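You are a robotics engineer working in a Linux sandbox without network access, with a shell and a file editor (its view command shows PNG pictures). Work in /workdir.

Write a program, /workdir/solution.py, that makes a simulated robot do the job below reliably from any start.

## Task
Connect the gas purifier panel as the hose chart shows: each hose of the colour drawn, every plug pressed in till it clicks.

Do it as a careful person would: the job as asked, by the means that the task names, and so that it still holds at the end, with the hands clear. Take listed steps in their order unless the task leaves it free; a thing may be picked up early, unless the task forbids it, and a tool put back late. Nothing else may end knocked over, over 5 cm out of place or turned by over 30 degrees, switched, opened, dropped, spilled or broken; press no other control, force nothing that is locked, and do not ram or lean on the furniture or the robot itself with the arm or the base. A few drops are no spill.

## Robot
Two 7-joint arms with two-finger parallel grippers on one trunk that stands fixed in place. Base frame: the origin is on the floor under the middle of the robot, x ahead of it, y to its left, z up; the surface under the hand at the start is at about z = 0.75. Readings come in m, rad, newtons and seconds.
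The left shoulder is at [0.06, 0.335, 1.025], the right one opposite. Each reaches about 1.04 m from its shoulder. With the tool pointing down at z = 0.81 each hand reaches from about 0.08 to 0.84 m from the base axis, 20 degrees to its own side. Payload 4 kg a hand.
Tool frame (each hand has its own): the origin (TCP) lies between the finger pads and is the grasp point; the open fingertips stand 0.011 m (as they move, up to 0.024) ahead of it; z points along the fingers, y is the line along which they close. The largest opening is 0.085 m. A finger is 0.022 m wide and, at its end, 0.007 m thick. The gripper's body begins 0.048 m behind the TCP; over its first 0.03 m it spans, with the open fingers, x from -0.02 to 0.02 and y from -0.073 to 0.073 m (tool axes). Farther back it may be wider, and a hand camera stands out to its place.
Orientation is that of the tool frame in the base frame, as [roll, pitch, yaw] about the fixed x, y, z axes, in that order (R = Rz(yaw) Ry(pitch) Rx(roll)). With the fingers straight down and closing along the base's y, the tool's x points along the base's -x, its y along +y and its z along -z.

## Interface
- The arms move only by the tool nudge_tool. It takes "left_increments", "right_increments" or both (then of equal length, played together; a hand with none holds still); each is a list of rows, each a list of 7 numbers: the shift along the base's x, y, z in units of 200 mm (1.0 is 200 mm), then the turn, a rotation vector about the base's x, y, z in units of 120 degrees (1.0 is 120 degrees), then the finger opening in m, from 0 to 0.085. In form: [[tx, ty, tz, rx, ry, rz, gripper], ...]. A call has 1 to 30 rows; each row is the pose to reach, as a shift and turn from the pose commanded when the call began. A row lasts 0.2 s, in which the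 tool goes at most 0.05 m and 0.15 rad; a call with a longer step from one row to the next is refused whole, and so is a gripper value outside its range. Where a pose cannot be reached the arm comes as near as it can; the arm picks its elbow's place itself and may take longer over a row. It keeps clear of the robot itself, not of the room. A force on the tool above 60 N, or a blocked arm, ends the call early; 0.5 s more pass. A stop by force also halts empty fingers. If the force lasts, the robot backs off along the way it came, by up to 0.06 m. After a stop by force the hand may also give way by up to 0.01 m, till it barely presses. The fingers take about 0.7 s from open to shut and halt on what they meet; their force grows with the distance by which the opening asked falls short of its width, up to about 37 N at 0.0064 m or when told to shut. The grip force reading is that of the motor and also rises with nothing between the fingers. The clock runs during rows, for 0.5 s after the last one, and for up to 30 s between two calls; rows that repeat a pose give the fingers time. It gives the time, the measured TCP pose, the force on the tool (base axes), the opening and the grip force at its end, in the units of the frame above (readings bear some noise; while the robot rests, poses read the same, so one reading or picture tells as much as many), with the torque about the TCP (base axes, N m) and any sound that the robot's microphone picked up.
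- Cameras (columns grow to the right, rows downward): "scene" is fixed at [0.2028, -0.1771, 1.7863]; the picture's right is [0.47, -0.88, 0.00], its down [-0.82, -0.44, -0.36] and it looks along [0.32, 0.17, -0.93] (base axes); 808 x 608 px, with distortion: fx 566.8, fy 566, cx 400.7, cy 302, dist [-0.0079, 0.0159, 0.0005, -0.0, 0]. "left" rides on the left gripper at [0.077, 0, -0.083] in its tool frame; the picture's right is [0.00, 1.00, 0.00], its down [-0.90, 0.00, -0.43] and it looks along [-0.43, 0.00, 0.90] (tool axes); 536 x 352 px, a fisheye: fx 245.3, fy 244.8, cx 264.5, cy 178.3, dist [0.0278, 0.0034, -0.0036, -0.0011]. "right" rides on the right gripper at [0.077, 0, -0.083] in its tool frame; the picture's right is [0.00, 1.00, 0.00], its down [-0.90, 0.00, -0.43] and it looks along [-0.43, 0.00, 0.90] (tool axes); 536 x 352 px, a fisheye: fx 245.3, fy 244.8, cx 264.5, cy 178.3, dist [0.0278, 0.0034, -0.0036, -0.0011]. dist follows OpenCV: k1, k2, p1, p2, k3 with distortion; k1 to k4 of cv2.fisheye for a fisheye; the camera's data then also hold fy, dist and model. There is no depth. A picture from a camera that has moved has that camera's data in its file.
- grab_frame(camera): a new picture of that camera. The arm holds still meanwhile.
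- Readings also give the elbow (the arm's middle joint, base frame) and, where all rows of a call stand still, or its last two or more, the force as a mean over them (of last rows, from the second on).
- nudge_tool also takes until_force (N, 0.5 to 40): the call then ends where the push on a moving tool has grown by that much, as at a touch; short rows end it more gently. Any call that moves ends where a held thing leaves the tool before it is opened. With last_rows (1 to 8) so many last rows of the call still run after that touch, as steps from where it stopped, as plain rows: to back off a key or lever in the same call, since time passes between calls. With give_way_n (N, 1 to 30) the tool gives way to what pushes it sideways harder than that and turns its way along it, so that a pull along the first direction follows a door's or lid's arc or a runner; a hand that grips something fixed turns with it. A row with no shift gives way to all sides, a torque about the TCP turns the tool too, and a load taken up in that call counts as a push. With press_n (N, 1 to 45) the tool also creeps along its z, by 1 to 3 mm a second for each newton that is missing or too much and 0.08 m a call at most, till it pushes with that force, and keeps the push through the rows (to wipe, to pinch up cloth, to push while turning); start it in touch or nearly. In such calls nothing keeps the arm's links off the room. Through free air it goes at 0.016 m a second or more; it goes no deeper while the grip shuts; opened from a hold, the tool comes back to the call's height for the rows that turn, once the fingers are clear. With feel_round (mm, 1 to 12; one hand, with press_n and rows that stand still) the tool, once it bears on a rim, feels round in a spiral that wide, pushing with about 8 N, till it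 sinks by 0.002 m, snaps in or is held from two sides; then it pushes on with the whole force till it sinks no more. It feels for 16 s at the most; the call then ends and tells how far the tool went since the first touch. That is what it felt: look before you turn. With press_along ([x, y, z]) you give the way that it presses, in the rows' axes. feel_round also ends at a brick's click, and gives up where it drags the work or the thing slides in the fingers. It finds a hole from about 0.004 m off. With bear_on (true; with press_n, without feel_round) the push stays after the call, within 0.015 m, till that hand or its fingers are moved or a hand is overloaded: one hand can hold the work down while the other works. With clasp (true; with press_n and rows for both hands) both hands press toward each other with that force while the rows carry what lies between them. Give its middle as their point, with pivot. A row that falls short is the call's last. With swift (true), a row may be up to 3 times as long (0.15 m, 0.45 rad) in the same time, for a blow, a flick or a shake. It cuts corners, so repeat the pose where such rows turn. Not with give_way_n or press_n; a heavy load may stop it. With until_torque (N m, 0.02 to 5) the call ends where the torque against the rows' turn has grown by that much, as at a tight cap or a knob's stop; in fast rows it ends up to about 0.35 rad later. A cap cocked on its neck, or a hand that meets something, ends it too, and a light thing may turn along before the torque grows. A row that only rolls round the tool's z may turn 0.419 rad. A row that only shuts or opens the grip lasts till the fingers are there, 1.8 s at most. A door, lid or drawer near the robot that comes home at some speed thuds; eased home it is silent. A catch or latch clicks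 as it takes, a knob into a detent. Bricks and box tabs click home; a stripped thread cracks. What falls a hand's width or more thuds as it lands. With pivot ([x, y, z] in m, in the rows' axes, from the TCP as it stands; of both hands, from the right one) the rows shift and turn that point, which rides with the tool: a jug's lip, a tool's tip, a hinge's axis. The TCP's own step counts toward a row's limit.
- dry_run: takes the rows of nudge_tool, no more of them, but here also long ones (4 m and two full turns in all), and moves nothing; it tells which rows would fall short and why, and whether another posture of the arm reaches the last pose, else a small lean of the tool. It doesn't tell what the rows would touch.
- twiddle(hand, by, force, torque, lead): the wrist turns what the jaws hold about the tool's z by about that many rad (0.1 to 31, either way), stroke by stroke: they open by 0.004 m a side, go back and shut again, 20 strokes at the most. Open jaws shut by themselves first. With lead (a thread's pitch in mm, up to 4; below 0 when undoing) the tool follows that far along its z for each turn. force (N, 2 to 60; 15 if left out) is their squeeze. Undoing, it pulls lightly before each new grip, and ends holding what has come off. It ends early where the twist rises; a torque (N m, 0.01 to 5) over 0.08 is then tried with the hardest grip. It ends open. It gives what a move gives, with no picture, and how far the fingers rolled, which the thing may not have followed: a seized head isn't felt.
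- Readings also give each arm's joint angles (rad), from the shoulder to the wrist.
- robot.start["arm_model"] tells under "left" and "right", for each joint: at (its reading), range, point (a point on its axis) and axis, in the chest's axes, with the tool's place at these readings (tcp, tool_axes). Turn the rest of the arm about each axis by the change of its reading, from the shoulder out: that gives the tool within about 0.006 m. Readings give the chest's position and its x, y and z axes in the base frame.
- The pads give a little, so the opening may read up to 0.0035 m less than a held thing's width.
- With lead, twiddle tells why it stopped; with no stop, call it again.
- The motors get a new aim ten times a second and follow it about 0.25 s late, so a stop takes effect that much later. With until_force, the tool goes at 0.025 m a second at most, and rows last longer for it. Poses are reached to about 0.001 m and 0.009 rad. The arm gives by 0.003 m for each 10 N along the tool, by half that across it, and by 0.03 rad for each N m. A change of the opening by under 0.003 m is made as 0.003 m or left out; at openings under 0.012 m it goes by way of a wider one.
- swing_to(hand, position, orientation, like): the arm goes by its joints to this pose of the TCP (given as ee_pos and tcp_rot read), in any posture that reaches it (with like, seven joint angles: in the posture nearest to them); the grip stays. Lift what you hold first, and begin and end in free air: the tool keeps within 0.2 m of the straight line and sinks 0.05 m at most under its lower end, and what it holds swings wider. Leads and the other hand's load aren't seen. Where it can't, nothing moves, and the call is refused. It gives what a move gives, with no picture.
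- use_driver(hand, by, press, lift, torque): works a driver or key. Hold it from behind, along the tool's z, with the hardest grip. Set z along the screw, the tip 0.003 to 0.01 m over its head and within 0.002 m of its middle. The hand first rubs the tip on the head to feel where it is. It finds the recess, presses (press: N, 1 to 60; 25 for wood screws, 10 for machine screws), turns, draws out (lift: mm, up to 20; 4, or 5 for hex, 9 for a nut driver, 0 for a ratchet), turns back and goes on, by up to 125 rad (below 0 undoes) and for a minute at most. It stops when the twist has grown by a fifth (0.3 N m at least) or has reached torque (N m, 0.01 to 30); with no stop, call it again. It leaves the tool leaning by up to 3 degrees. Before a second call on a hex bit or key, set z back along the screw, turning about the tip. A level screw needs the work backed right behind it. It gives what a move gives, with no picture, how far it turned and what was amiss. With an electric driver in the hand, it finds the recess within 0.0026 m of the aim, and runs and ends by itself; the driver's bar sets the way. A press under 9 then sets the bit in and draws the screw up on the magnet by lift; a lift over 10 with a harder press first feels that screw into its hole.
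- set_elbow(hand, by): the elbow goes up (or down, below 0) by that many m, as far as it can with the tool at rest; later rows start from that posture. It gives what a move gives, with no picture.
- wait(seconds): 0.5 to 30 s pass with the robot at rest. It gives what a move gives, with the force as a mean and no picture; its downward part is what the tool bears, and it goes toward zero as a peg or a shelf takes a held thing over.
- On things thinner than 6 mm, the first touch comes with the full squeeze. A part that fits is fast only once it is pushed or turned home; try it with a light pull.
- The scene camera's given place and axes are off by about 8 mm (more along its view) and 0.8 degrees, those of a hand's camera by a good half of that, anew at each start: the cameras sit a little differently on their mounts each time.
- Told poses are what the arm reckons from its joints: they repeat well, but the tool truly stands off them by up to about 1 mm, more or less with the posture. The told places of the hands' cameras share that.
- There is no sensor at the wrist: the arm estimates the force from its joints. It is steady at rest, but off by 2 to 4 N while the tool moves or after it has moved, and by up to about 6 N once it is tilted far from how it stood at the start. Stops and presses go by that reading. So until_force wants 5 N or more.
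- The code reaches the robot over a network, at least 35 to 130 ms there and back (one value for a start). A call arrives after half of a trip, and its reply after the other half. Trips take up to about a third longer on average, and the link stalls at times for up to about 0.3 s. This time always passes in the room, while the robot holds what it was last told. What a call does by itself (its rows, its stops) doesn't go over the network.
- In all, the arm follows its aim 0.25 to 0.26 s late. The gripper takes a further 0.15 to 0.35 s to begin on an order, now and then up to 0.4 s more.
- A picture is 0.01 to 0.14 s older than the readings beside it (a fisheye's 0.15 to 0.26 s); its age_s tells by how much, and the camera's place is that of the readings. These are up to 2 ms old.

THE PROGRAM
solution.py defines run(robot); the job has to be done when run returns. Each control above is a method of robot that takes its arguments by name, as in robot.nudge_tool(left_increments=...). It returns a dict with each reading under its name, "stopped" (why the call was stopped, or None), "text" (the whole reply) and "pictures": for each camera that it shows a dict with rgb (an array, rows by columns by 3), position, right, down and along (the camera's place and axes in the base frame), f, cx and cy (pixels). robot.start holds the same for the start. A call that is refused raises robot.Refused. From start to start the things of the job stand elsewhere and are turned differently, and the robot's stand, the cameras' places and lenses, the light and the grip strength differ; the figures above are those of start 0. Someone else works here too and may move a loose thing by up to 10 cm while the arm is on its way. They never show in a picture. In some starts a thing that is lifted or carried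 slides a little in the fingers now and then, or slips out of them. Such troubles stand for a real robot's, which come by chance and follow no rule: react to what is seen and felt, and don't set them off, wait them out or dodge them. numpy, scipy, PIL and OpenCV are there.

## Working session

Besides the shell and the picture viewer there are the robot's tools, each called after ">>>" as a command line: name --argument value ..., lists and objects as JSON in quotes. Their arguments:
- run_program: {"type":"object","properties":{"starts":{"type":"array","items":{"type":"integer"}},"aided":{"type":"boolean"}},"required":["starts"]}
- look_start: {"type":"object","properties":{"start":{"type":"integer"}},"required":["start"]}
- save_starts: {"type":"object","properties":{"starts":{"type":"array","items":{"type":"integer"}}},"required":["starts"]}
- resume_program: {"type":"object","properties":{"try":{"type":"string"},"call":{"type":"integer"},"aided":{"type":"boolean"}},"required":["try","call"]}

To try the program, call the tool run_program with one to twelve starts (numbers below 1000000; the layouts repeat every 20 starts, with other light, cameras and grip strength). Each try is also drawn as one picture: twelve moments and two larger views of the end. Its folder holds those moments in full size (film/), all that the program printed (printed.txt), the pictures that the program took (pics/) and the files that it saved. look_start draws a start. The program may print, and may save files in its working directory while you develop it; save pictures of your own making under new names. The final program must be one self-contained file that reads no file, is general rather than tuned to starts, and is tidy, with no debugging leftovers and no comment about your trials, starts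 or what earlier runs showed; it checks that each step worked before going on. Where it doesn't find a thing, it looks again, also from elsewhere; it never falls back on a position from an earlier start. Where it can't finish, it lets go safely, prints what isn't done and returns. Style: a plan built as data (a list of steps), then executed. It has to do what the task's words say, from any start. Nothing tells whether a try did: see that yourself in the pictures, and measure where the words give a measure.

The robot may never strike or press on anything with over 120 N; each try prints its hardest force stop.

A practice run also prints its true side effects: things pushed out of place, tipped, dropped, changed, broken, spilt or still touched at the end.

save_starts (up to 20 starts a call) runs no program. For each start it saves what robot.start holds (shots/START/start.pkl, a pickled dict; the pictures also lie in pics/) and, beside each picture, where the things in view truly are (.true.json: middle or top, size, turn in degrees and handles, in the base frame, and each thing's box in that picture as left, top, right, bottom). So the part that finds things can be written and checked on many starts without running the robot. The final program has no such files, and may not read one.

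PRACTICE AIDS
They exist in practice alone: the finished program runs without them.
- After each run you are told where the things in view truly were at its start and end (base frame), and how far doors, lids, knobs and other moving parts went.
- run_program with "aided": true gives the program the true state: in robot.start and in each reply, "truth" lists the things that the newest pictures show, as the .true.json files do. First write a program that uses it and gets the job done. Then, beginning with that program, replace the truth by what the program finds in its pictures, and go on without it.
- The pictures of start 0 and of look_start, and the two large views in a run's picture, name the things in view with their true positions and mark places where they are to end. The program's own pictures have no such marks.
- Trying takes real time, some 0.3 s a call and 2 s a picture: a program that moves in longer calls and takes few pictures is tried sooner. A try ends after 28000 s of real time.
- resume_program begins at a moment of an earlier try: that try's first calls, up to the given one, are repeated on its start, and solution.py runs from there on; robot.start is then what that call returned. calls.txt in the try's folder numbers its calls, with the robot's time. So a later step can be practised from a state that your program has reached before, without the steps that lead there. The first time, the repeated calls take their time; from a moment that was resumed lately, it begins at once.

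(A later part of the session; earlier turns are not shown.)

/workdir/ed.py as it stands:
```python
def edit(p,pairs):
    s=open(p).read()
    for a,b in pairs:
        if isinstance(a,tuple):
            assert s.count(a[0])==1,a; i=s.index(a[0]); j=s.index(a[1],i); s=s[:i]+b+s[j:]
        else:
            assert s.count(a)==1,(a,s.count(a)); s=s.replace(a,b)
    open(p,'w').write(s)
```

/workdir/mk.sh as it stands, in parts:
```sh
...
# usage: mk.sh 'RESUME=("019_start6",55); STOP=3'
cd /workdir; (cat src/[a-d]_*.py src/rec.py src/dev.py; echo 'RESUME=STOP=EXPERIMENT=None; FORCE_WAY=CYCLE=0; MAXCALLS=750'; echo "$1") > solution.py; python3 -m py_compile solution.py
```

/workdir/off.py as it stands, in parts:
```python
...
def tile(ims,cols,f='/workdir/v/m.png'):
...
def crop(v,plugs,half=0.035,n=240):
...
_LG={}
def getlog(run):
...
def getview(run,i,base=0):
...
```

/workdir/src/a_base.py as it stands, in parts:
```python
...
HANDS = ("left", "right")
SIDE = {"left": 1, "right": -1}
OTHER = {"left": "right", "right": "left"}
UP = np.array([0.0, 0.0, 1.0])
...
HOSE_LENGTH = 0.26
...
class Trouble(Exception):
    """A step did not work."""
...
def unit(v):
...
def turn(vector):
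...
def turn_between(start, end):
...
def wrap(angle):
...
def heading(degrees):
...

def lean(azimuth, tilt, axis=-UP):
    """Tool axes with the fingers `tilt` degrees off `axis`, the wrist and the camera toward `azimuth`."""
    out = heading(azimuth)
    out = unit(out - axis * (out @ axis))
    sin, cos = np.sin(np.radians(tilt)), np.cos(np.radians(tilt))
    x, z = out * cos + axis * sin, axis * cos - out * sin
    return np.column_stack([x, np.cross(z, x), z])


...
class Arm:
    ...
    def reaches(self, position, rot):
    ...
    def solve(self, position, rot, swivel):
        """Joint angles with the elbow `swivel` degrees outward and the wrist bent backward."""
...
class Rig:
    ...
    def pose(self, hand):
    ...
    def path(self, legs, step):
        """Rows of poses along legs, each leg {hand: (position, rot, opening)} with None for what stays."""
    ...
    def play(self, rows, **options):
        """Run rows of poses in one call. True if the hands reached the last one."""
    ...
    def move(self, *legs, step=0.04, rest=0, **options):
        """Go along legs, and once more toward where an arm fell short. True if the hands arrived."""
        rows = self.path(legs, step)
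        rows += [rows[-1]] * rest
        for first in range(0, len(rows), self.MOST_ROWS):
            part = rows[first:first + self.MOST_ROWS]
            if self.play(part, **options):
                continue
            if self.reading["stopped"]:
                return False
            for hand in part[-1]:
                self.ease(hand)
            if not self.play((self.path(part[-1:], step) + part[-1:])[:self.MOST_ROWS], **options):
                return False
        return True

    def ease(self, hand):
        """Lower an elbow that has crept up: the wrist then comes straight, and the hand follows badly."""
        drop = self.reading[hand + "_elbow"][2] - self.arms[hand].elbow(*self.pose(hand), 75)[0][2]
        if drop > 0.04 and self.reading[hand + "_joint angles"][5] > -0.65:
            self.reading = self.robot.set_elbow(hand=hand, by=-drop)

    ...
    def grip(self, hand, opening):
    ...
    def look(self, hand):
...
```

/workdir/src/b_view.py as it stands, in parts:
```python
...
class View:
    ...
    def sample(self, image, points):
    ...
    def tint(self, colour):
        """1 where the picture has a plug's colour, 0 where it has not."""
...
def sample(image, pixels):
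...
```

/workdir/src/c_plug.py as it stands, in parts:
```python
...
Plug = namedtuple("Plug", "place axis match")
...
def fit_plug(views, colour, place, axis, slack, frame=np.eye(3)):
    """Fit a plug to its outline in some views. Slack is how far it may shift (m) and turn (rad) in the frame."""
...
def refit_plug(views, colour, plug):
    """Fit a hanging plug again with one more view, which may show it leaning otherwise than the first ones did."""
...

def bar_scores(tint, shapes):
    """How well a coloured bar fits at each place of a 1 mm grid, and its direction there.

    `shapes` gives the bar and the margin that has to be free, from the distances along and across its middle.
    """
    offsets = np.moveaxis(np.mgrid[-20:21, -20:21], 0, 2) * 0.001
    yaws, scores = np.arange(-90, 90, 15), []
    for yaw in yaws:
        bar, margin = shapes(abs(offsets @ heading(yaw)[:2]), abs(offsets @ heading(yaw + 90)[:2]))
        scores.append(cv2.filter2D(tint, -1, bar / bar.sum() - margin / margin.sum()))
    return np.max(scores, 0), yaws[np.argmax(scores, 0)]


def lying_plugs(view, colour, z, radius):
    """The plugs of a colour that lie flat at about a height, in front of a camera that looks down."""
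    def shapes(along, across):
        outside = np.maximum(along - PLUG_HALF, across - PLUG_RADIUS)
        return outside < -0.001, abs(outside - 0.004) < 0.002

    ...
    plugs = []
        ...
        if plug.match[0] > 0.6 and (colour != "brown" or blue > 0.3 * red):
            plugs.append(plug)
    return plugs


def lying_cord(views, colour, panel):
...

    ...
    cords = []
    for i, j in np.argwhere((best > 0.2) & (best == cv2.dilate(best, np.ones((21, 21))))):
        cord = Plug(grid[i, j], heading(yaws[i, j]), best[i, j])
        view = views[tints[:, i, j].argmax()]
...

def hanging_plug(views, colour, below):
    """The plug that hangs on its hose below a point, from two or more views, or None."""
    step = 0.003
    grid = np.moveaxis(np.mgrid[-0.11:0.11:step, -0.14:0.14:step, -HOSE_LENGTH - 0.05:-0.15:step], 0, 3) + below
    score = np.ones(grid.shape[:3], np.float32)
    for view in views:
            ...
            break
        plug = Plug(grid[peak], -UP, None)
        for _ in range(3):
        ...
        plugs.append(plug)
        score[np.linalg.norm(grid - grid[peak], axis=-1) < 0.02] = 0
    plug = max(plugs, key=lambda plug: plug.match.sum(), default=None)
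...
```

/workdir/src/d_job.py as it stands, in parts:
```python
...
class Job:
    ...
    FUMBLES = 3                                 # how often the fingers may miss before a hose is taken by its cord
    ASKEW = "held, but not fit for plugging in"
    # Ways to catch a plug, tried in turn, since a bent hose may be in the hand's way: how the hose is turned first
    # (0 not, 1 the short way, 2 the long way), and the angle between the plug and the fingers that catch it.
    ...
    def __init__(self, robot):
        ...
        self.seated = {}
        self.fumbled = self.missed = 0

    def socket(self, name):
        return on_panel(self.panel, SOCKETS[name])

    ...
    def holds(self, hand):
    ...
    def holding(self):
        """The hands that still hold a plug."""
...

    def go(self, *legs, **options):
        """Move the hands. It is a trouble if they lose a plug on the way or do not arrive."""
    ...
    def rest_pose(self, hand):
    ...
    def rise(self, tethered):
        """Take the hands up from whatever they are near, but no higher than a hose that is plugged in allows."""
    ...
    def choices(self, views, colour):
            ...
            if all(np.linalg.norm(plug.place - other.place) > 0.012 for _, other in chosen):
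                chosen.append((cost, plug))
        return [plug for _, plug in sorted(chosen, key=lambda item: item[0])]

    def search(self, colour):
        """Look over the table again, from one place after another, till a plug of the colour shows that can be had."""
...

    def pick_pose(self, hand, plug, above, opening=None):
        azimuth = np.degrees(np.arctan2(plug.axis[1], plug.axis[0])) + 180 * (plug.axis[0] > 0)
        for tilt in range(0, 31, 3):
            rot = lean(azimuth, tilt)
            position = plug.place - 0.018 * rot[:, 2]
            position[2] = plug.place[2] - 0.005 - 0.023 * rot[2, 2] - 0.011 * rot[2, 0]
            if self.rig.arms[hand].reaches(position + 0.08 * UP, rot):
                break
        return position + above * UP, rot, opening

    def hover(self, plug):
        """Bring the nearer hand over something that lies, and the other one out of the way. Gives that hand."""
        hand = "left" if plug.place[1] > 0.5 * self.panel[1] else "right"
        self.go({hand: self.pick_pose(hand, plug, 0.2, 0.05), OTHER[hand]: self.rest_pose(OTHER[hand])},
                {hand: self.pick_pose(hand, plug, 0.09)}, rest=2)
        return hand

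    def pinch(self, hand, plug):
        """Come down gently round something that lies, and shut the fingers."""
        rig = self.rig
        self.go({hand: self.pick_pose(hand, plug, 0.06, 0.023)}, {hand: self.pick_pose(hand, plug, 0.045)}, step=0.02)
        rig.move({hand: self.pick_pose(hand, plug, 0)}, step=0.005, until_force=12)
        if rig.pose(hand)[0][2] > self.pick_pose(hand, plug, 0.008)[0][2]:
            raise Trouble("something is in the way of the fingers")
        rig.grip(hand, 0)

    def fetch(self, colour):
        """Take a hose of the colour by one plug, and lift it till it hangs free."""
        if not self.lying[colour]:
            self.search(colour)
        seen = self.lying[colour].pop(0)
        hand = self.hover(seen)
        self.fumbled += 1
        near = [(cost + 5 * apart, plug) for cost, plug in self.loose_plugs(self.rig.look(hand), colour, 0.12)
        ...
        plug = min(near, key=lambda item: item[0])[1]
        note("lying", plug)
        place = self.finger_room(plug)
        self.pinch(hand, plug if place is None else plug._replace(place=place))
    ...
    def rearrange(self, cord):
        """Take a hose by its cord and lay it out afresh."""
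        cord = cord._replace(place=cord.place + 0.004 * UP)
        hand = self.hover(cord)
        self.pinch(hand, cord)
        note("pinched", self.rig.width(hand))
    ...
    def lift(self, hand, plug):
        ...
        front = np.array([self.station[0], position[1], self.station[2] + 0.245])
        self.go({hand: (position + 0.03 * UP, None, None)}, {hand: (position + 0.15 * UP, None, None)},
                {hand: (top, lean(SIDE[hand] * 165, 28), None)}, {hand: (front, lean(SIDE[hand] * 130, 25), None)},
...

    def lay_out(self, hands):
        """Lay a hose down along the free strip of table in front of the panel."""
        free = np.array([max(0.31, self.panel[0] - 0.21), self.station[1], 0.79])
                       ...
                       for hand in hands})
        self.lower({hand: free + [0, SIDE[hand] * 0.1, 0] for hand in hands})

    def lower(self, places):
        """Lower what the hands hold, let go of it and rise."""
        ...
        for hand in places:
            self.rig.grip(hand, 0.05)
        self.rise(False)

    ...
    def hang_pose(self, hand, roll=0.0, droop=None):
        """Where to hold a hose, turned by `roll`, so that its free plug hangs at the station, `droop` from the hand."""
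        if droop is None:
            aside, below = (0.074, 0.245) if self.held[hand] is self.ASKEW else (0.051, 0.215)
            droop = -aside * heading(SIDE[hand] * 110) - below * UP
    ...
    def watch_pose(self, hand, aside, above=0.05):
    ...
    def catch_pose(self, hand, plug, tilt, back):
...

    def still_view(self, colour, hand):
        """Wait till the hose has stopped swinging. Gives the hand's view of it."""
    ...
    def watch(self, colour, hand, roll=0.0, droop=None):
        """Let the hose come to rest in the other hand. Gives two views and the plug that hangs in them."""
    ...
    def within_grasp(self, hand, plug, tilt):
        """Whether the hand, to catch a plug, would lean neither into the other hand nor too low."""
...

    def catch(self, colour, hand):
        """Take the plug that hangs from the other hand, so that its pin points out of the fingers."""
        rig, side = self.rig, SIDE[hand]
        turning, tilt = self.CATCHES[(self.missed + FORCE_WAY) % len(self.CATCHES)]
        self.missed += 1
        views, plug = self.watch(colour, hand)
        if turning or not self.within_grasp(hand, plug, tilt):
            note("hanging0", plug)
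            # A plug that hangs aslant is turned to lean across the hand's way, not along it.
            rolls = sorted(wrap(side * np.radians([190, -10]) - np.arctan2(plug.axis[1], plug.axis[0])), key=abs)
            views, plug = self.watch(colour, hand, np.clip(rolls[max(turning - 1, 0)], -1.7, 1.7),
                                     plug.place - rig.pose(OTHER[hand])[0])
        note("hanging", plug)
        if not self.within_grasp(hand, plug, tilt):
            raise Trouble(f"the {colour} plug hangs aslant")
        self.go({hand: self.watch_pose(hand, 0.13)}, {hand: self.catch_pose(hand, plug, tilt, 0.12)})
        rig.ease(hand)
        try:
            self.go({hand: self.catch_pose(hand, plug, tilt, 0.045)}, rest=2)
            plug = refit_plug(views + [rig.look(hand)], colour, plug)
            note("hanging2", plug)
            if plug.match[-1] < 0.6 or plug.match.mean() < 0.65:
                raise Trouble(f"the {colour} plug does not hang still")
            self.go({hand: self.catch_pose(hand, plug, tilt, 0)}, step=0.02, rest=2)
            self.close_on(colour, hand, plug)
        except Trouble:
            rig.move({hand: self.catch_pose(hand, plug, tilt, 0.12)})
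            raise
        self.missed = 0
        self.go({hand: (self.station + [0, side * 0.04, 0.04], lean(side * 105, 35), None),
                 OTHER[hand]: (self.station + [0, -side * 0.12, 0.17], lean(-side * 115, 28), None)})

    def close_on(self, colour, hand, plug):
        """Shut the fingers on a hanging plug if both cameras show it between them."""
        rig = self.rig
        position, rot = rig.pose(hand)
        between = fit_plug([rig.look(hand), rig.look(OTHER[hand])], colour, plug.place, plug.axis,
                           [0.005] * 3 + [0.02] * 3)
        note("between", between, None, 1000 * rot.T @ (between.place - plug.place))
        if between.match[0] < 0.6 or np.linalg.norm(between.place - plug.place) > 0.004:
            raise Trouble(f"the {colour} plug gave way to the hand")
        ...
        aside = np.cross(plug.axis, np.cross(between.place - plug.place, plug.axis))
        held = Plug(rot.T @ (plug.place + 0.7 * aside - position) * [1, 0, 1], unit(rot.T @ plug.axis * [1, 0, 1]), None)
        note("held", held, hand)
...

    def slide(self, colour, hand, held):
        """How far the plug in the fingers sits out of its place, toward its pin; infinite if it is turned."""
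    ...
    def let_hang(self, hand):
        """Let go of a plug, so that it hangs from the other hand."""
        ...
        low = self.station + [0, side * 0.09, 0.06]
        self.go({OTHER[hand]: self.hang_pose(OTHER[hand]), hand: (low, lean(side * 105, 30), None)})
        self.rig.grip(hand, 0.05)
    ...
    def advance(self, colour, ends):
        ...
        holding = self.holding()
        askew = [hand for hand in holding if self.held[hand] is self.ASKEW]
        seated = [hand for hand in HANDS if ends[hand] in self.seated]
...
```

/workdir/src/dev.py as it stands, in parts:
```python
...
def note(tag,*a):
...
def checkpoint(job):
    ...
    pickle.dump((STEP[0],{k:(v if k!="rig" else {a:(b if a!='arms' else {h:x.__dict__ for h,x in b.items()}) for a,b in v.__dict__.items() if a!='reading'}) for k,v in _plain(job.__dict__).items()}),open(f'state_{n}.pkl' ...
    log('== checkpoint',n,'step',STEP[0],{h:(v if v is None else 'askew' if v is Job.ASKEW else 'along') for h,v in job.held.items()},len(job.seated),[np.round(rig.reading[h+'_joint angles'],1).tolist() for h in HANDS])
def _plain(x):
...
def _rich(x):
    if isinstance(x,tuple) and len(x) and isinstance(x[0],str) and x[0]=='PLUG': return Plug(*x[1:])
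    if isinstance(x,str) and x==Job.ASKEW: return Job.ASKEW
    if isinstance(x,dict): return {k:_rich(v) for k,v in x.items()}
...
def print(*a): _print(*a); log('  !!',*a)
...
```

View /workdir/v/m.png

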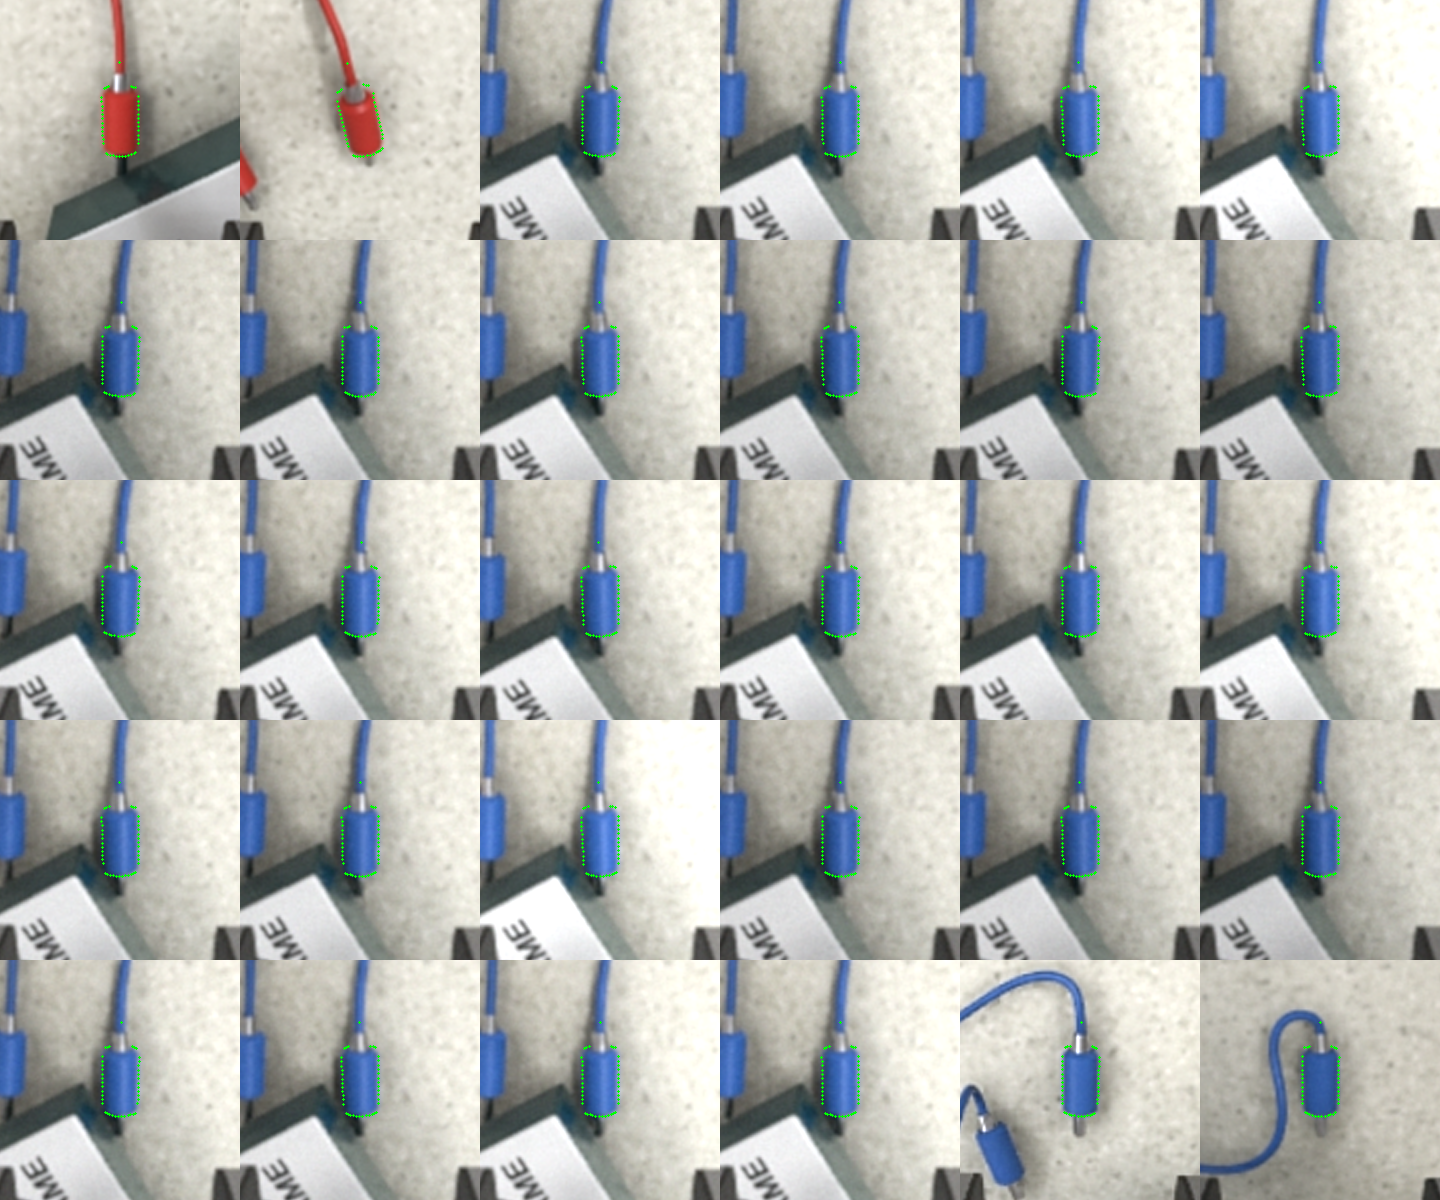

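```bash
cd /workdir && cp -r src src_v5 && python3 - <<'E'
from ed import edit
edit('src/c_plug.py',[
('''def bar_scores(''','''def pointed(views, colour, plug):
    """The plug with its axis toward its pin, which is the end without a cord."""
    near = np.random.default_rng(0).uniform(-0.004, 0.004, (100, 3))
    ahead, behind = (np.mean([np.percentile(view.sample(view.tint(colour), plug.place + way * plug.axis + near), 85)
                              for view in views]) for way in (0.026, -0.026))
    return plug._replace(axis=-plug.axis) if ahead - behind > -0.6 * plug.axis[2] else plug


def bar_scores('''),
('''            plugs.append(plug)
    return plugs
''','''            plugs.append(pointed([view], colour, plug))
    return plugs
'''),
(('''def hanging_plug(''','''    score = np.ones('''),'''def plug_at(views, colour, place):
    """The plug that fits best near a place in the air, whichever way it points."""
    fits = []
    for axis in [-UP] + [unit(1.5 * heading(azimuth) - UP) for azimuth in range(0, 360, 60)]:
        plug = Plug(place, axis, None)
        for _ in range(2):
            plug = fit_plug(views, colour, plug.place, plug.axis, [0.01] * 3 + [0.3] * 3)
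        fits.append(plug)
        if plug.match.min() > 0.9:
            break
    return pointed(views, colour, max(fits, key=lambda fit: fit.match.sum()))


def hanging_plug(views, colour, below):
    """The plug that hangs on its hose below a point, from two or more views, or None."""
    step = 0.003
    grid = np.moveaxis(np.mgrid[-0.11:0.11:step, -0.14:0.14:step, -HOSE_LENGTH - 0.05:-0.11:step], 0, 3) + below
'''),
(('''        plug = Plug(grid[peak], -UP, None)''','''        score[np.linalg'''),'''        plugs.append(plug_at(views, colour, grid[peak]))
'''),
])
E
cat > t_hang.py <<'E'
from off import *
import re,off
from multiprocessing import Pool
def items(run):
    col=None;pics=[];o=[]
    for l in open(f'runs/{run}/trace.txt'):
        m=re.match(r' +\[(\d+) (\w+)',l)
        if m:
            if m[2]=='grab_frame': pics.append(int(m[1]))
        elif l.startswith('==== step') and 'connect' in l: col=re.search(r"\['(\w+)'",l)[1]
        elif re.search('## hanging0? ',l):
            p=pics[-2:] if pics[-1]-pics[-2]==1 else [pics[-3],pics[-1]]
            o.append((col,p,np.array(eval(re.search(r'(\[.*?\])',l)[1])),float(re.search(r'tilt (\S+)',l)[1])))
    return o
def work(run):
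    out=[];lg=getlog(run)
    for col,p,place,t0 in items(run):
        vs=[getview(run,i) for i in p]; holder=OTHER[vs[0].hand]
        r=[x[2] for x in lg[:p[0]] if 't' in x[2]][-1]
        t=time.time(); pl=hanging_plug(vs,col,np.array(r[holder+'_ee_pos'])); t=time.time()-t
        if pl is None: out.append((run,p,t0,None,None,None,t,None)); continue
        T=[q for q in lg[p[1]][2].get('truth',[]) if 'plug' in q['name'] and np.linalg.norm(q['centre']-place)<0.02]
        t1=np.degrees(np.arccos(-pl.axis[2])); ang=None
        if T:
            y,ti=np.radians([T[0]['yaw'],T[0]['tilt']]); h=np.array([-np.sin(y),np.cos(y),0])
            ang=min(np.degrees(np.arccos(min(1,abs((s*h*np.sin(ti)-UP*np.cos(ti))@pl.axis)))) for s in(1,-1))
        out.append((run,p,t0,t1,ang,np.linalg.norm(pl.place-place),t,np.hstack([crop(v,[pl],0.045,130) for v in vs]) if abs(t1-t0)>15 else None))
    off._LG.clear(); return out
if __name__=='__main__':
    R=sum(Pool(4).map(work,sys.argv[1:]),[])
    for r in R:
        if r[3] is None or abs(r[3]-r[2])>15 or r[5]>0.004: print(r[0][9:],r[1][0],r[2],*[None if x is None else round(x,3) for x in r[3:6]],end=' | ')
    A=[r[4] for r in R if r[4] is not None]; print('\n',len(R),'ang',np.percentile(A,[50,90,100]).round(1),'time',np.percentile([r[6] for r in R],[50,100]).round(1))
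    tile([r[7] for r in R if r[7] is not None][:48],6)
E
nproc; time python3 t_hang.py 030_start74 030_start79 030_start75 030_start78 030_start65 030_start70 030_start60 030_start69
```

```text
2
74 464 30.0 48.037 None 0.004 | 74 470 53.8 124.133 None 0.001 | 74 476 21.4 128.702 None 0.002 | 74 489 26.7 47.885 None 0.003 | 74 495 54.6 123.311 None 0.001 | 74 501 20.6 50.5 None 0.002 | 74 507 53.8 126.179 None 0.0 | 74 513 19.2 51.392 None 0.002 | 74 519 55.5 124.194 None 0.0 | 74 525 19.9 45.346 None 0.004 | 74 538 18.8 48.897 None 0.002 | 74 544 53.9 123.068 None 0.001 | 74 550 19.3 123.193 None 0.001 | 74 556 54.5 125.677 None 0.001 | 74 585 64.7 115.335 None 0.001 | 74 609 65.1 115.007 None 0.001 | 74 631 64.4 115.485 None 0.001 | 74 639 32.9 114.251 None 0.003 | 74 661 63.8 116.112 None 0.0 | 74 669 26.0 113.241 None 0.009 | 74 696 69.8 109.994 None 0.0 | 74 710 27.7 114.421 None 0.004 | 74 732 64.4 115.665 None 0.001 | 74 740 64.6 115.45 None 0.0 | 74 764 67.0 115.9 None 0.004 | 74 772 71.4 108.604 None 0.0 | 74 786 25.0 114.808 None 0.004 | 74 801 70.4 113.371 None 0.002 | 74 817 34.6 114.864 None 0.004 | 74 991 65.0 114.942 None 0.0 | 79 176 7.1 23.977 11.995 0.003 | 79 425 14.1 73.489 None 0.002 | 79 435 14.3 73.436 None 0.003 | 79 445 14.0 74.778 None 0.003 | 79 457 16.4 73.856 None 0.003 | 79 480 14.1 72.909 None 0.003 | 79 490 14.1 71.388 None 0.003 | 79 501 14.1 72.35 None 0.003 | 79 515 12.7 73.008 None 0.003 | 79 529 12.8 74.079 None 0.002 | 79 539 12.7 73.129 None 0.002 | 79 571 26.8 67.532 None 0.007 | 79 588 27.4 78.196 None 0.004 | 79 670 7.1 23.052 18.493 0.001 | 65 49 5.8 27.242 21.563 0.002 | 69 199 15.0 35.118 33.587 0.003 | 69 287 5.0 28.136 None 0.002 | 
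 191 ang [ 7.9 17.4 35.7] time [1.9 3.3]
real	1m36.423s
user	3m6.545s
sys	0m3.211s
```

View /workdir/v/m.png

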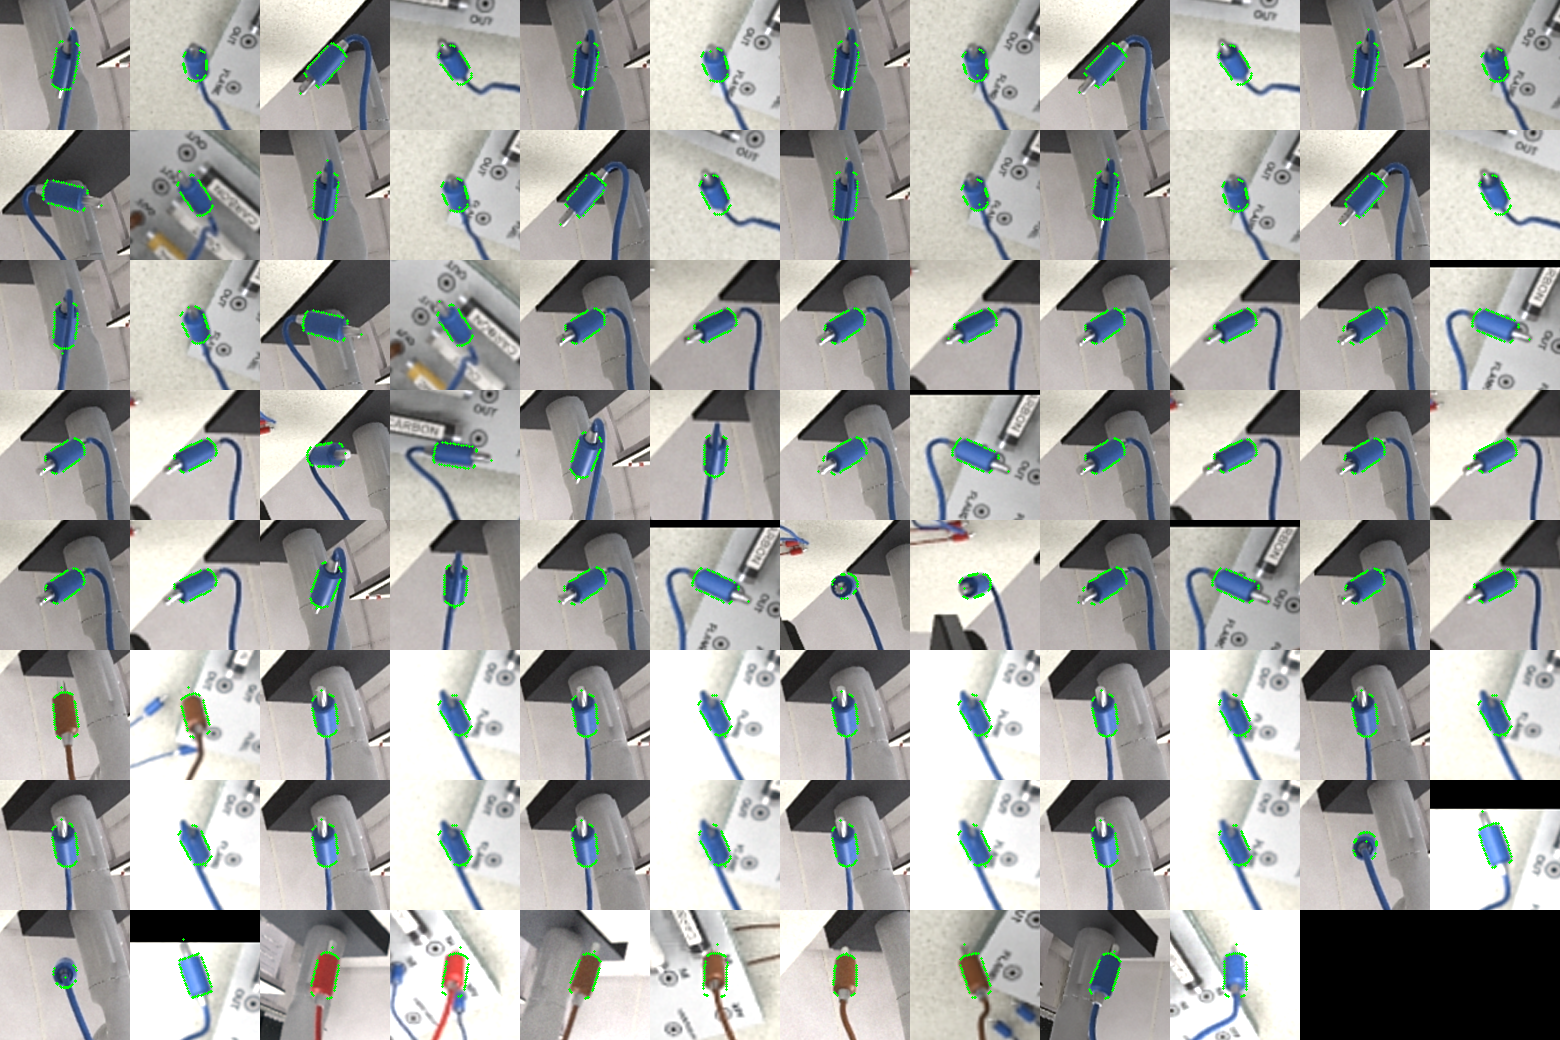

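```bash
cd /workdir && python3 - <<'E'
from ed import edit
edit('src/c_plug.py',[
(('''def plug_at(''','''def hanging_plug('''),'''def plug_at(views, colour, place):
    """The plug that fits best near a place in the air: pointing down, unless another way fits clearly better."""
    def fitted(axis):
        plug = Plug(place, axis, None)
        for _ in range(3):
            plug = fit_plug(views, colour, plug.place, plug.axis, [0.01] * 3 + [0.3] * 3)
            if plug.axis @ axis > np.cos(np.radians(10)) and plug.match.min() > 0.8:
                break
        return plug

    best = fitted(-UP)
    if best.match.mean() < 0.92:
        other = max((fitted(unit(1.5 * heading(azimuth) - UP)) for azimuth in range(0, 360, 60)),
                    key=lambda plug: plug.match.mean())
        if other.match.mean() > best.match.mean() + 0.08 and other.axis[2] > -0.8:
            best = other
    return pointed(views, colour, best)


'''),
])
E
time python3 t_hang.py 030_start74 030_start79 030_start75 030_start78 030_start65 030_start70 030_start60 030_start69 030_start61 030_start66 030_start71 030_start77
```

```text
74 464 30.0 42.782 None 0.006 | 74 470 53.8 126.383 None 0.0 | 74 476 21.4 128.634 None 0.002 | 74 489 26.7 48.105 None 0.003 | 74 495 54.6 124.89 None 0.001 | 74 501 20.6 128.378 None 0.002 | 74 507 53.8 126.082 None 0.0 | 74 513 19.2 51.753 None 0.002 | 74 519 55.5 124.547 None 0.0 | 74 525 19.9 51.622 None 0.002 | 74 538 18.8 50.365 None 0.002 | 74 544 53.9 125.993 None 0.001 | 74 550 19.3 48.081 None 0.002 | 74 556 54.5 125.462 None 0.001 | 74 585 64.7 115.312 None 0.001 | 74 609 65.1 114.98 None 0.001 | 74 631 64.4 115.49 None 0.001 | 74 639 32.9 115.005 None 0.003 | 74 661 63.8 116.168 None 0.0 | 74 669 26.0 113.169 None 0.009 | 74 688 95.0 115.627 None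 0.006 | 74 696 69.8 110.136 None 0.0 | 74 710 27.7 114.378 None 0.004 | 74 732 64.4 115.53 None 0.001 | 74 740 64.6 115.42 None 0.0 | 74 764 67.0 115.506 None 0.004 | 74 772 71.4 108.489 None 0.0 | 74 786 25.0 114.774 None 0.004 | 74 801 70.4 113.995 None 0.001 | 74 817 34.6 114.588 None 0.004 | 74 991 65.0 115.287 None 0.0 | 79 425 14.1 73.367 None 0.002 | 79 435 14.3 73.29 None 0.003 | 79 445 14.0 74.964 None 0.003 | 79 457 16.4 73.813 None 0.004 | 79 480 14.1 72.623 None 0.003 | 79 490 14.1 71.546 None 0.003 | 79 501 14.1 72.015 None 0.003 | 79 515 12.7 72.965 None 0.003 | 79 529 12.8 74.221 None 0.002 | 79 539 12.7 72.506 None 0.002 | 79 571 26.8 67.468 None 0.007 | 79 588 27.4 67.342 None 0.006 | 71 338 36.0 9.066 None 0.006 | 
 253 ang [ 7.4 14.3 35.6] time [2.7 4.4]
real	3m2.568s
user	5m49.906s
sys	0m4.612s
```

```bash
cd /workdir && python3 - <<'E'
from ed import edit
edit('src/c_plug.py',[("-HOSE_LENGTH - 0.05:-0.11:step","-HOSE_LENGTH - 0.05:-0.15:step"),
("cord = Plug(grid[i, j], heading(yaws[i, j]), best[i, j])","cord = Plug(grid[i, j], -heading(yaws[i, j]), best[i, j])"),
])
edit('src/a_base.py',[
('''def lean(azimuth''','''def bearing(vector):
    return np.degrees(np.arctan2(vector[1], vector[0]))


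def slant(vector):
    """Degrees off straight down."""
    return np.degrees(np.arccos(-unit(vector)[2]))


def lean(azimuth'''),
('''        rows = self.path(legs, step)
        rows += [rows[-1]] * rest
''','''        for hand, (position, rot, _) in legs[0].items():
            if position is not None and rot is not None:
                self.roll_toward(hand, position, rot)
        rows = self.path(legs, step)
        rows += [rows[-1]] * rest
'''),
('''    def ease(self, hand):''','''    def roll_toward(self, hand, position, rot):
        """Roll a hand halfway first where it has to turn so far that the short way round runs into the wrist's limit."""
        joints, tool = self.reading[hand + "_joint angles"], self.pose(hand)[1]
        if joints[5] < 0 and np.linalg.norm(turn_between(tool, rot)) > 0.8:
            wanted = self.arms[hand].solve(position, rot, 60)
            if wanted is not None and abs(wanted[6] - joints[6]) > 2.3:
                note("roll", hand, round(joints[6], 1), round(wanted[6], 1))
                self.play(self.path([{hand: (None, tool @ turn(UP * (wanted[6] - joints[6]) / 2), None)}], 1))

    def ease(self, hand):'''),
])
edit('src/d_job.py',[
('''    ASKEW = "held, but not fit for plugging in"
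''','''    ASKEW = Plug(GRIP_AT, heading(0), None)     # a plug that lies across the fingers, unfit for plugging in
'''),
('''        self.fumbled = self.missed = 0

    def socket(''','''        self.fumbled = self.missed = 0
        self.laid_at = np.zeros(2)

    def socket('''),
('''    def go(self, *legs''','''    def angle(self, hand):
        """Degrees from a hand's fingers toward its camera's side to where the held plug points."""
        return np.degrees(np.arctan2(self.held[hand].axis[0], self.held[hand].axis[2]))

    def askew(self, hand):
        return self.angle(hand) > 55

    def go(self, *legs'''),
('''                chosen.append((cost, plug))
''','''                chosen.append((cost + (np.linalg.norm(plug.place[:2] - self.laid_at) < 0.05), plug))
'''),
(('''    def pick_pose(''','''    def pinch('''),'''    def pick_pose(self, hand, plug, above, opening=None):
        """The pose that takes a lying plug, with the camera on the side that the plug points to."""
        for tilt in range(0, 31, 3):
            rot = lean(bearing(plug.axis), tilt if plug.axis[0] < 0.3 else -tilt)
            position = plug.place - 0.018 * rot[:, 2]
            position[2] = plug.place[2] - 0.005 - 0.023 * rot[2, 2] + 0.011 * abs(rot[2, 0])
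            if self.rig.arms[hand].reaches(position + 0.08 * UP, rot):
                break
        return position + above * UP, rot, opening

    def taker(self, plug):
        """The hand for a lying plug, and the plug as it is to be taken: the wrong way round only if no wrist rolls far
        enough, since a hose that leaves the fingers on the camera's side gets kinked."""
        aside = plug.place[1] - self.station[1]
        hands = HANDS if aside > 0 else HANDS[::-1]
        for hand in hands if abs(aside) < 0.12 else hands[:1]:
            joints = self.rig.arms[hand].solve(*self.pick_pose(hand, plug, 0.05)[:2], 60)
            if plug.axis[0] < -0.6 or joints is not None and abs(joints[6]) < 2.7:
                return hand, plug
        return hands[0], plug._replace(axis=-plug.axis)

    def hover(self, plug):
        """Bring a hand over something that lies, and the other one out of the way. Gives what `taker` gives."""
        hand, plug = self.taker(plug)
        self.rise(False)
        self.go({hand: self.pick_pose(hand, plug, 0.2, 0.05), OTHER[hand]: self.rest_pose(OTHER[hand])},
                {hand: self.pick_pose(hand, plug, 0.09)}, rest=2)
        return hand, plug

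'''),
('''        seen = self.lying[colour].pop(0)
        hand = self.hover(seen)
''','''        hand, seen = self.hover(self.lying[colour].pop(0))
'''),
('''        note("lying", plug)
''','''        note("lying", plug, None, round(bearing(plug.axis)), round(bearing(seen.axis)))
        if plug.axis @ seen.axis < 0.8:
            hand, plug = self.hover(plug)
'''),
('''        cord = cord._replace(place=cord.place + 0.004 * UP)
        hand = self.hover(cord)
''','''        hand, cord = self.hover(cord._replace(place=cord.place + 0.004 * UP))
'''),
(('''        self.go({hand: (position + 0.03 * UP, None, None)}, {hand: (position + 0.15''','''    def lay_out('''),
'''        self.go({hand: (position + 0.03 * UP, None, None)}, {hand: (position + 0.2 * UP, None, None)}, step=0.035)
        self.go({hand: (top, lean(SIDE[hand] * 165, 28), None)}, {hand: (front, lean(SIDE[hand] * 130, 25), None)},
                step=0.035)

'''),
('''        """Lay a hose down along the free strip of table in front of the panel."""''','''        """Lay a hose down along the free strip of table in front of the panel, to be taken by its other end next."""'''),
('''        self.lower({hand: free + [0, SIDE[hand] * 0.1, 0] for hand in hands})
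''','''        self.lower({hand: free + [0, SIDE[hand] * 0.1, 0] for hand in hands})
        self.laid_at = free[:2] + [0, SIDE[hands[0]] * 0.1]
'''),
("(0.074, 0.245) if self.held[hand] is self.ASKEW else","(0.074, 0.245) if self.askew(hand) else"),
('''    def still_view(''','''    def hook_pose(self, plug, back):
        """For a plug on a hooked hose: the hand comes from the pin's side and takes it across the fingers."""
        rot = lean(bearing(plug.axis), np.clip(90 - slant(plug.axis), 28, 45))
        return plug.place - rot @ self.GRIP_AT + back * heading(bearing(plug.axis)), rot, None

    def still_view('''),
(('''    def catch(self''','''    def close_on('''),'''    def catch(self, colour, hand):
        """Take the plug that hangs from the other hand, so that its pin points out of the fingers."""
        side = SIDE[hand]
        turning, tilt = self.CATCHES[(self.missed + FORCE_WAY) % len(self.CATCHES)]
        self.missed += 1
        views, plug = self.watch(colour, hand)
        if slant(plug.axis) > max(50 - 5 * self.missed, 15):
            self.unhook(colour, hand, views, plug)
            return
        if turning or not self.within_grasp(hand, plug, tilt):
            note("hanging0", plug)
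            # A plug that hangs aslant is turned to lean across the hand's way, not along it.
            rolls = sorted(wrap(np.radians(side * np.array([190, -10]) - bearing(plug.axis))), key=abs)
            views, plug = self.watch(colour, hand, np.clip(rolls[max(turning - 1, 0)], -1.7, 1.7),
                                     plug.place - self.rig.pose(OTHER[hand])[0])
        note("hanging", plug)
        if not self.within_grasp(hand, plug, tilt):
            raise Trouble(f"the {colour} plug hangs aslant")
        self.seize(colour, hand, views, plug, lambda plug, back: self.catch_pose(hand, plug, tilt, back))
        self.go({hand: (self.station + [0, side * 0.04, 0.04], lean(side * 105, 35), None),
                 OTHER[hand]: (self.station + [0, -side * 0.12, 0.17], lean(-side * 115, 28), None)})

    def unhook(self, colour, hand, views, plug):
        """Take a plug that hangs far from upright, draw its hose straight and let it hang again."""
        roll = 0.0
        for _ in range(3):
            note("hanging0", plug, None, round(bearing(plug.axis)), round(roll, 1))
            off = wrap(np.radians(SIDE[hand] * 100 - bearing(plug.axis)))
            if abs(off) < 0.7:
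                self.seize(colour, hand, views, plug, self.hook_pose)
                self.straighten()
                self.let_hang(hand)
                return
            droop = turn(-UP * roll) @ (plug.place - self.rig.pose(OTHER[hand])[0])
            roll = np.clip(wrap(roll + off), -2.5, 2.5)
            views, plug = self.watch(colour, hand, roll, droop)
        raise Trouble(f"the {colour} plug hangs aslant")

    def straighten(self):
        """Draw the hose just taut, in line with both plugs: it keeps the bends that it has been given."""
        slope = sum(SIDE[hand] * 0.3 for hand in HANDS if self.askew(hand))
        middle, way = self.station + 0.07 * UP, np.array([0, np.cos(slope), np.sin(slope)])
        rots = {hand: lean(side * 90, np.clip(self.angle(hand) - 90 - side * np.degrees(slope), 0, 55))
                for hand, side in SIDE.items()}
        slack, taut = ({hand: (middle + side * half * way - rots[hand] @ self.GRIP_AT, rots[hand], None)
                        for hand, side in SIDE.items()} for half in (0.11, 0.16))
        self.go(slack, step=0.025)
        self.rig.move(taut, step=0.0008, until_force=5)
        note("taut", *[self.rig.reading[h + "_contact_force"] for h in HANDS], np.linalg.norm(self.rig.pose("left")[0] + rots["left"] @ self.GRIP_AT - self.rig.pose("right")[0] - rots["right"] @ self.GRIP_AT))
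        self.go(slack)

    def seize(self, colour, hand, views, plug, pose):
        """Bring the open fingers round a hanging plug and shut them; `pose` is the hand's, so far back from a plug."""
        self.go({hand: self.watch_pose(hand, 0.13)}, {hand: pose(plug, 0.12)})
        self.rig.ease(hand)
        try:
            self.go({hand: pose(plug, 0.045)}, rest=2)
            closer = refit_plug(views + [self.rig.look(hand)], colour, plug)
            note("hanging2", closer)
            if closer.match[-1] < 0.6 or closer.match.mean() < 0.65:
                raise Trouble(f"the {colour} plug does not hang still")
            plug = closer
            self.go({hand: pose(plug, 0)}, step=0.02, rest=2)
            self.close_on(colour, hand, plug)
        except Trouble:
            self.rig.move({hand: pose(plug, 0.12)})
            raise

'''),
(('''        held = Plug(rot.T''','''    def slide('''),'''        place = rot.T @ (plug.place + 0.7 * aside - position)
        self.held[hand] = held = Plug(place * [1, 0, 1], unit(rot.T @ plug.axis * [1, 0, 1]), None)
        note("held", held, hand)
        if not self.holds(hand) or not (self.askew(hand) or abs(self.slide(colour, hand, held)) < 0.003):
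            self.held[hand] = None
            rig.grip(hand, 0.05)
            raise Trouble(f"the fingers did not close well on the {colour} plug")

'''),
('''        self.seize(colour, hand, views, plug, lambda plug, back: self.catch_pose(hand, plug, tilt, back))
''','''        self.seize(colour, hand, views, plug, lambda plug, back: self.catch_pose(hand, plug, tilt, back))
        self.missed = 0
'''),
(('''        self.go({OTHER[hand]: self.hang_pose(OTHER[hand]), hand: (low''','''        self.rig.grip(hand, 0.05)
        self.go({hand: (low +'''),'''        rot = lean(side * 105, np.clip(self.angle(hand) - 60, 30, 55))
        self.rig.move({OTHER[hand]: self.hang_pose(OTHER[hand]), hand: (low, rot, None)}, until_force=12)
        if len(self.holding()) < 2:
            raise Trouble("a plug slipped out of the fingers")
'''),
("askew = [hand for hand in holding if self.held[hand] is self.ASKEW]","askew = [hand for hand in holding if self.askew(hand)]"),
])
edit('src/dev.py',[("'askew' if v is Job.ASKEW else","'askew' if job.askew(h) else"),("if isinstance(x,str) and x==Job.ASKEW:","if isinstance(x,str) and x.startswith('held, but'):")])
E
grep -n "MAXCALLS\|n+1" src/dev.py | head -3; grep -n "checkpoint" runs/030_start74/trace.txt | sed -n '20,34p' | cut -c1-90
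./mk.sh 'RESUME=("030_start74",459); STOP=11; MAXCALLS=200'
```

```text
21:    if REC[0].n>MAXCALLS: raise SystemExit('too many calls')
333:== checkpoint 231 step 6 {'left': 'along', 'right': None} 5 [[-0.8, 1.6, -1.9, 1.7, -1
350:== checkpoint 242 step 8 {'left': None, 'right': None} 6 [[-1.1, 1.0, -1.8, 2.0, -2.0,
358:== checkpoint 248 step 8 {'left': 'askew', 'right': None} 6 [[-1.2, 0.7, -2.2, 1.4, -2
391:== checkpoint 271 step 8 {'left': 'askew', 'right': 'along'} 6 [[-0.7, 0.9, -2.1, 1.6,
395:== checkpoint 274 step 8 {'left': None, 'right': 'along'} 6 [[-0.8, 1.1, -2.1, 1.9, -2
420:== checkpoint 291 step 8 {'left': 'along', 'right': 'along'} 6 [[-0.5, 1.1, -1.9, 1.9,
438:== checkpoint 305 step 8 {'left': 'along', 'right': None} 7 [[-0.9, 1.5, -1.8, 1.9, -1
455:== checkpoint 316 step 10 {'left': None, 'right': None} 8 [[-1.2, 1.3, -2.1, 2.1, -2.2
463:== checkpoint 322 step 10 {'left': None, 'right': 'askew'} 8 [[-1.0, 0.7, -1.8, 2.0, -
509:== checkpoint 362 step 10 {'left': None, 'right': None} 8 [[-0.8, 1.4, -2.0, 1.3, -2.2
524:== checkpoint 374 step 10 {'left': None, 'right': 'askew'} 8 [[-1.0, 0.7, -1.9, 2.0, -
570:== checkpoint 414 step 10 {'left': None, 'right': None} 8 [[-0.8, 1.4, -2.0, 1.3, -2.2
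585:== checkpoint 426 step 10 {'left': None, 'right': 'askew'} 8 [[-1.0, 0.7, -1.9, 2.0, -
625:== checkpoint 455 step 10 {'left': 'along', 'right': 'askew'} 8 [[-0.6, 1.0, -1.8, 1.9
630:== checkpoint 459 step 10 {'left': 'along', 'right': None} 8 [[-0.5, 0.7, -2.0, 1.4, -
```

>>> resume_program --try "030_start74" --call 459 --aided true

```text
start 74: the program crashed; ended at 1123 s after 201 calls; force stops 0; side effects: hose blue6 a is still touched; hose blue6 is still touched; picture: runs/031_start74/film.png
truly, at the start (base frame, m): brown gas hose middle [0.608, 0.283, 0.753]; brown hose plug middle [0.523, 0.27, 0.757], turned -68.0 degrees; brown hose plug middle [0.538, 0.233, 0.757], turned -68.0 degrees; brown gas hose middle [0.59, -0.312, 0.753]; brown hose plug middle [0.509, -0.283, 0.757], turned -96.0 degrees; brown hose plug middle [0.505, -0.323, 0.757], turned -96.0 degrees; brown gas hose middle [0.82, -0.313, 0.753]; brown hose plug middle [0.742, -0.278, 0.757], turned -101.0 degrees; brown hose plug middle [0.735, -0.317, 0.757], turned -101.0 degrees; red gas hose middle [0.447, 0.355, 0.753]; red hose plug middle [0.362, 0.335, 0.757], turned -58.0 degrees; red hose plug middle [0.383, 0.301, 0.757], turned -58.0 degrees; red gas hose middle [0.776, -0.188, 0.753]; red hose plug middle [0.708, -0.132, 0.757], turned -96.0 degrees; red hose plug middle [0.703, -0.172, 0.757], turned -97.0 degrees; blue gas hose middle [0.786, 0.293, 0.753]
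truly, at the end (base frame, m): brown gas hose middle [0.627, 0.003, 0.844]; brown hose plug middle [0.623, 0.092, 0.801], turned 179.0 degrees; brown gas hose middle [0.59, 0.125, 0.881]; brown hose plug middle [0.571, 0.093, 0.801], turned -33.0 degrees; brown hose plug middle [0.612, 0.165, 0.801], turned 179.0 degrees; brown gas hose middle [0.576, -0.101, 0.841]; brown hose plug middle [0.609, -0.136, 0.801], turned 7.0 degrees; red gas hose middle [0.447, 0.355, 0.753]; red hose plug middle [0.362, 0.335, 0.757], turned -58.0 degrees; red hose plug middle [0.383, 0.301, 0.757], turned -58.0 degrees; red gas hose middle [0.776, -0.188, 0.753]; red hose plug middle [0.708, -0.132, 0.757], turned -96.0 degrees; red hose plug middle [0.703, -0.172, 0.757], turned -97.0 degrees; blue gas hose middle [0.472, 0.132, 0.851]; blue hose plug middle [0.479, 0.166, 0.801], turned 27.0 degrees; blue hose plug middle [0.519, 0.093, 0.801], turned 79.0 degrees
DUST OUT to FLAME: the blue plug hangs aslant
DUST OUT to FLAME: a hand did not get to its place (out of reach)
DUST OUT to FLAME: the fingers did not close well on the blue plug
DUST OUT to FLAME: the plug did not click into FLAME
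DUST OUT to FLAME: the plug did not click into FLAME
DUST OUT to FLAME: a hand did not get to its place (stopped in row 6 (left hand): the force on the tool changed by as much as was asked; the commanded pose now lies on the row's line, as far along as the tool got)
too many calls
```

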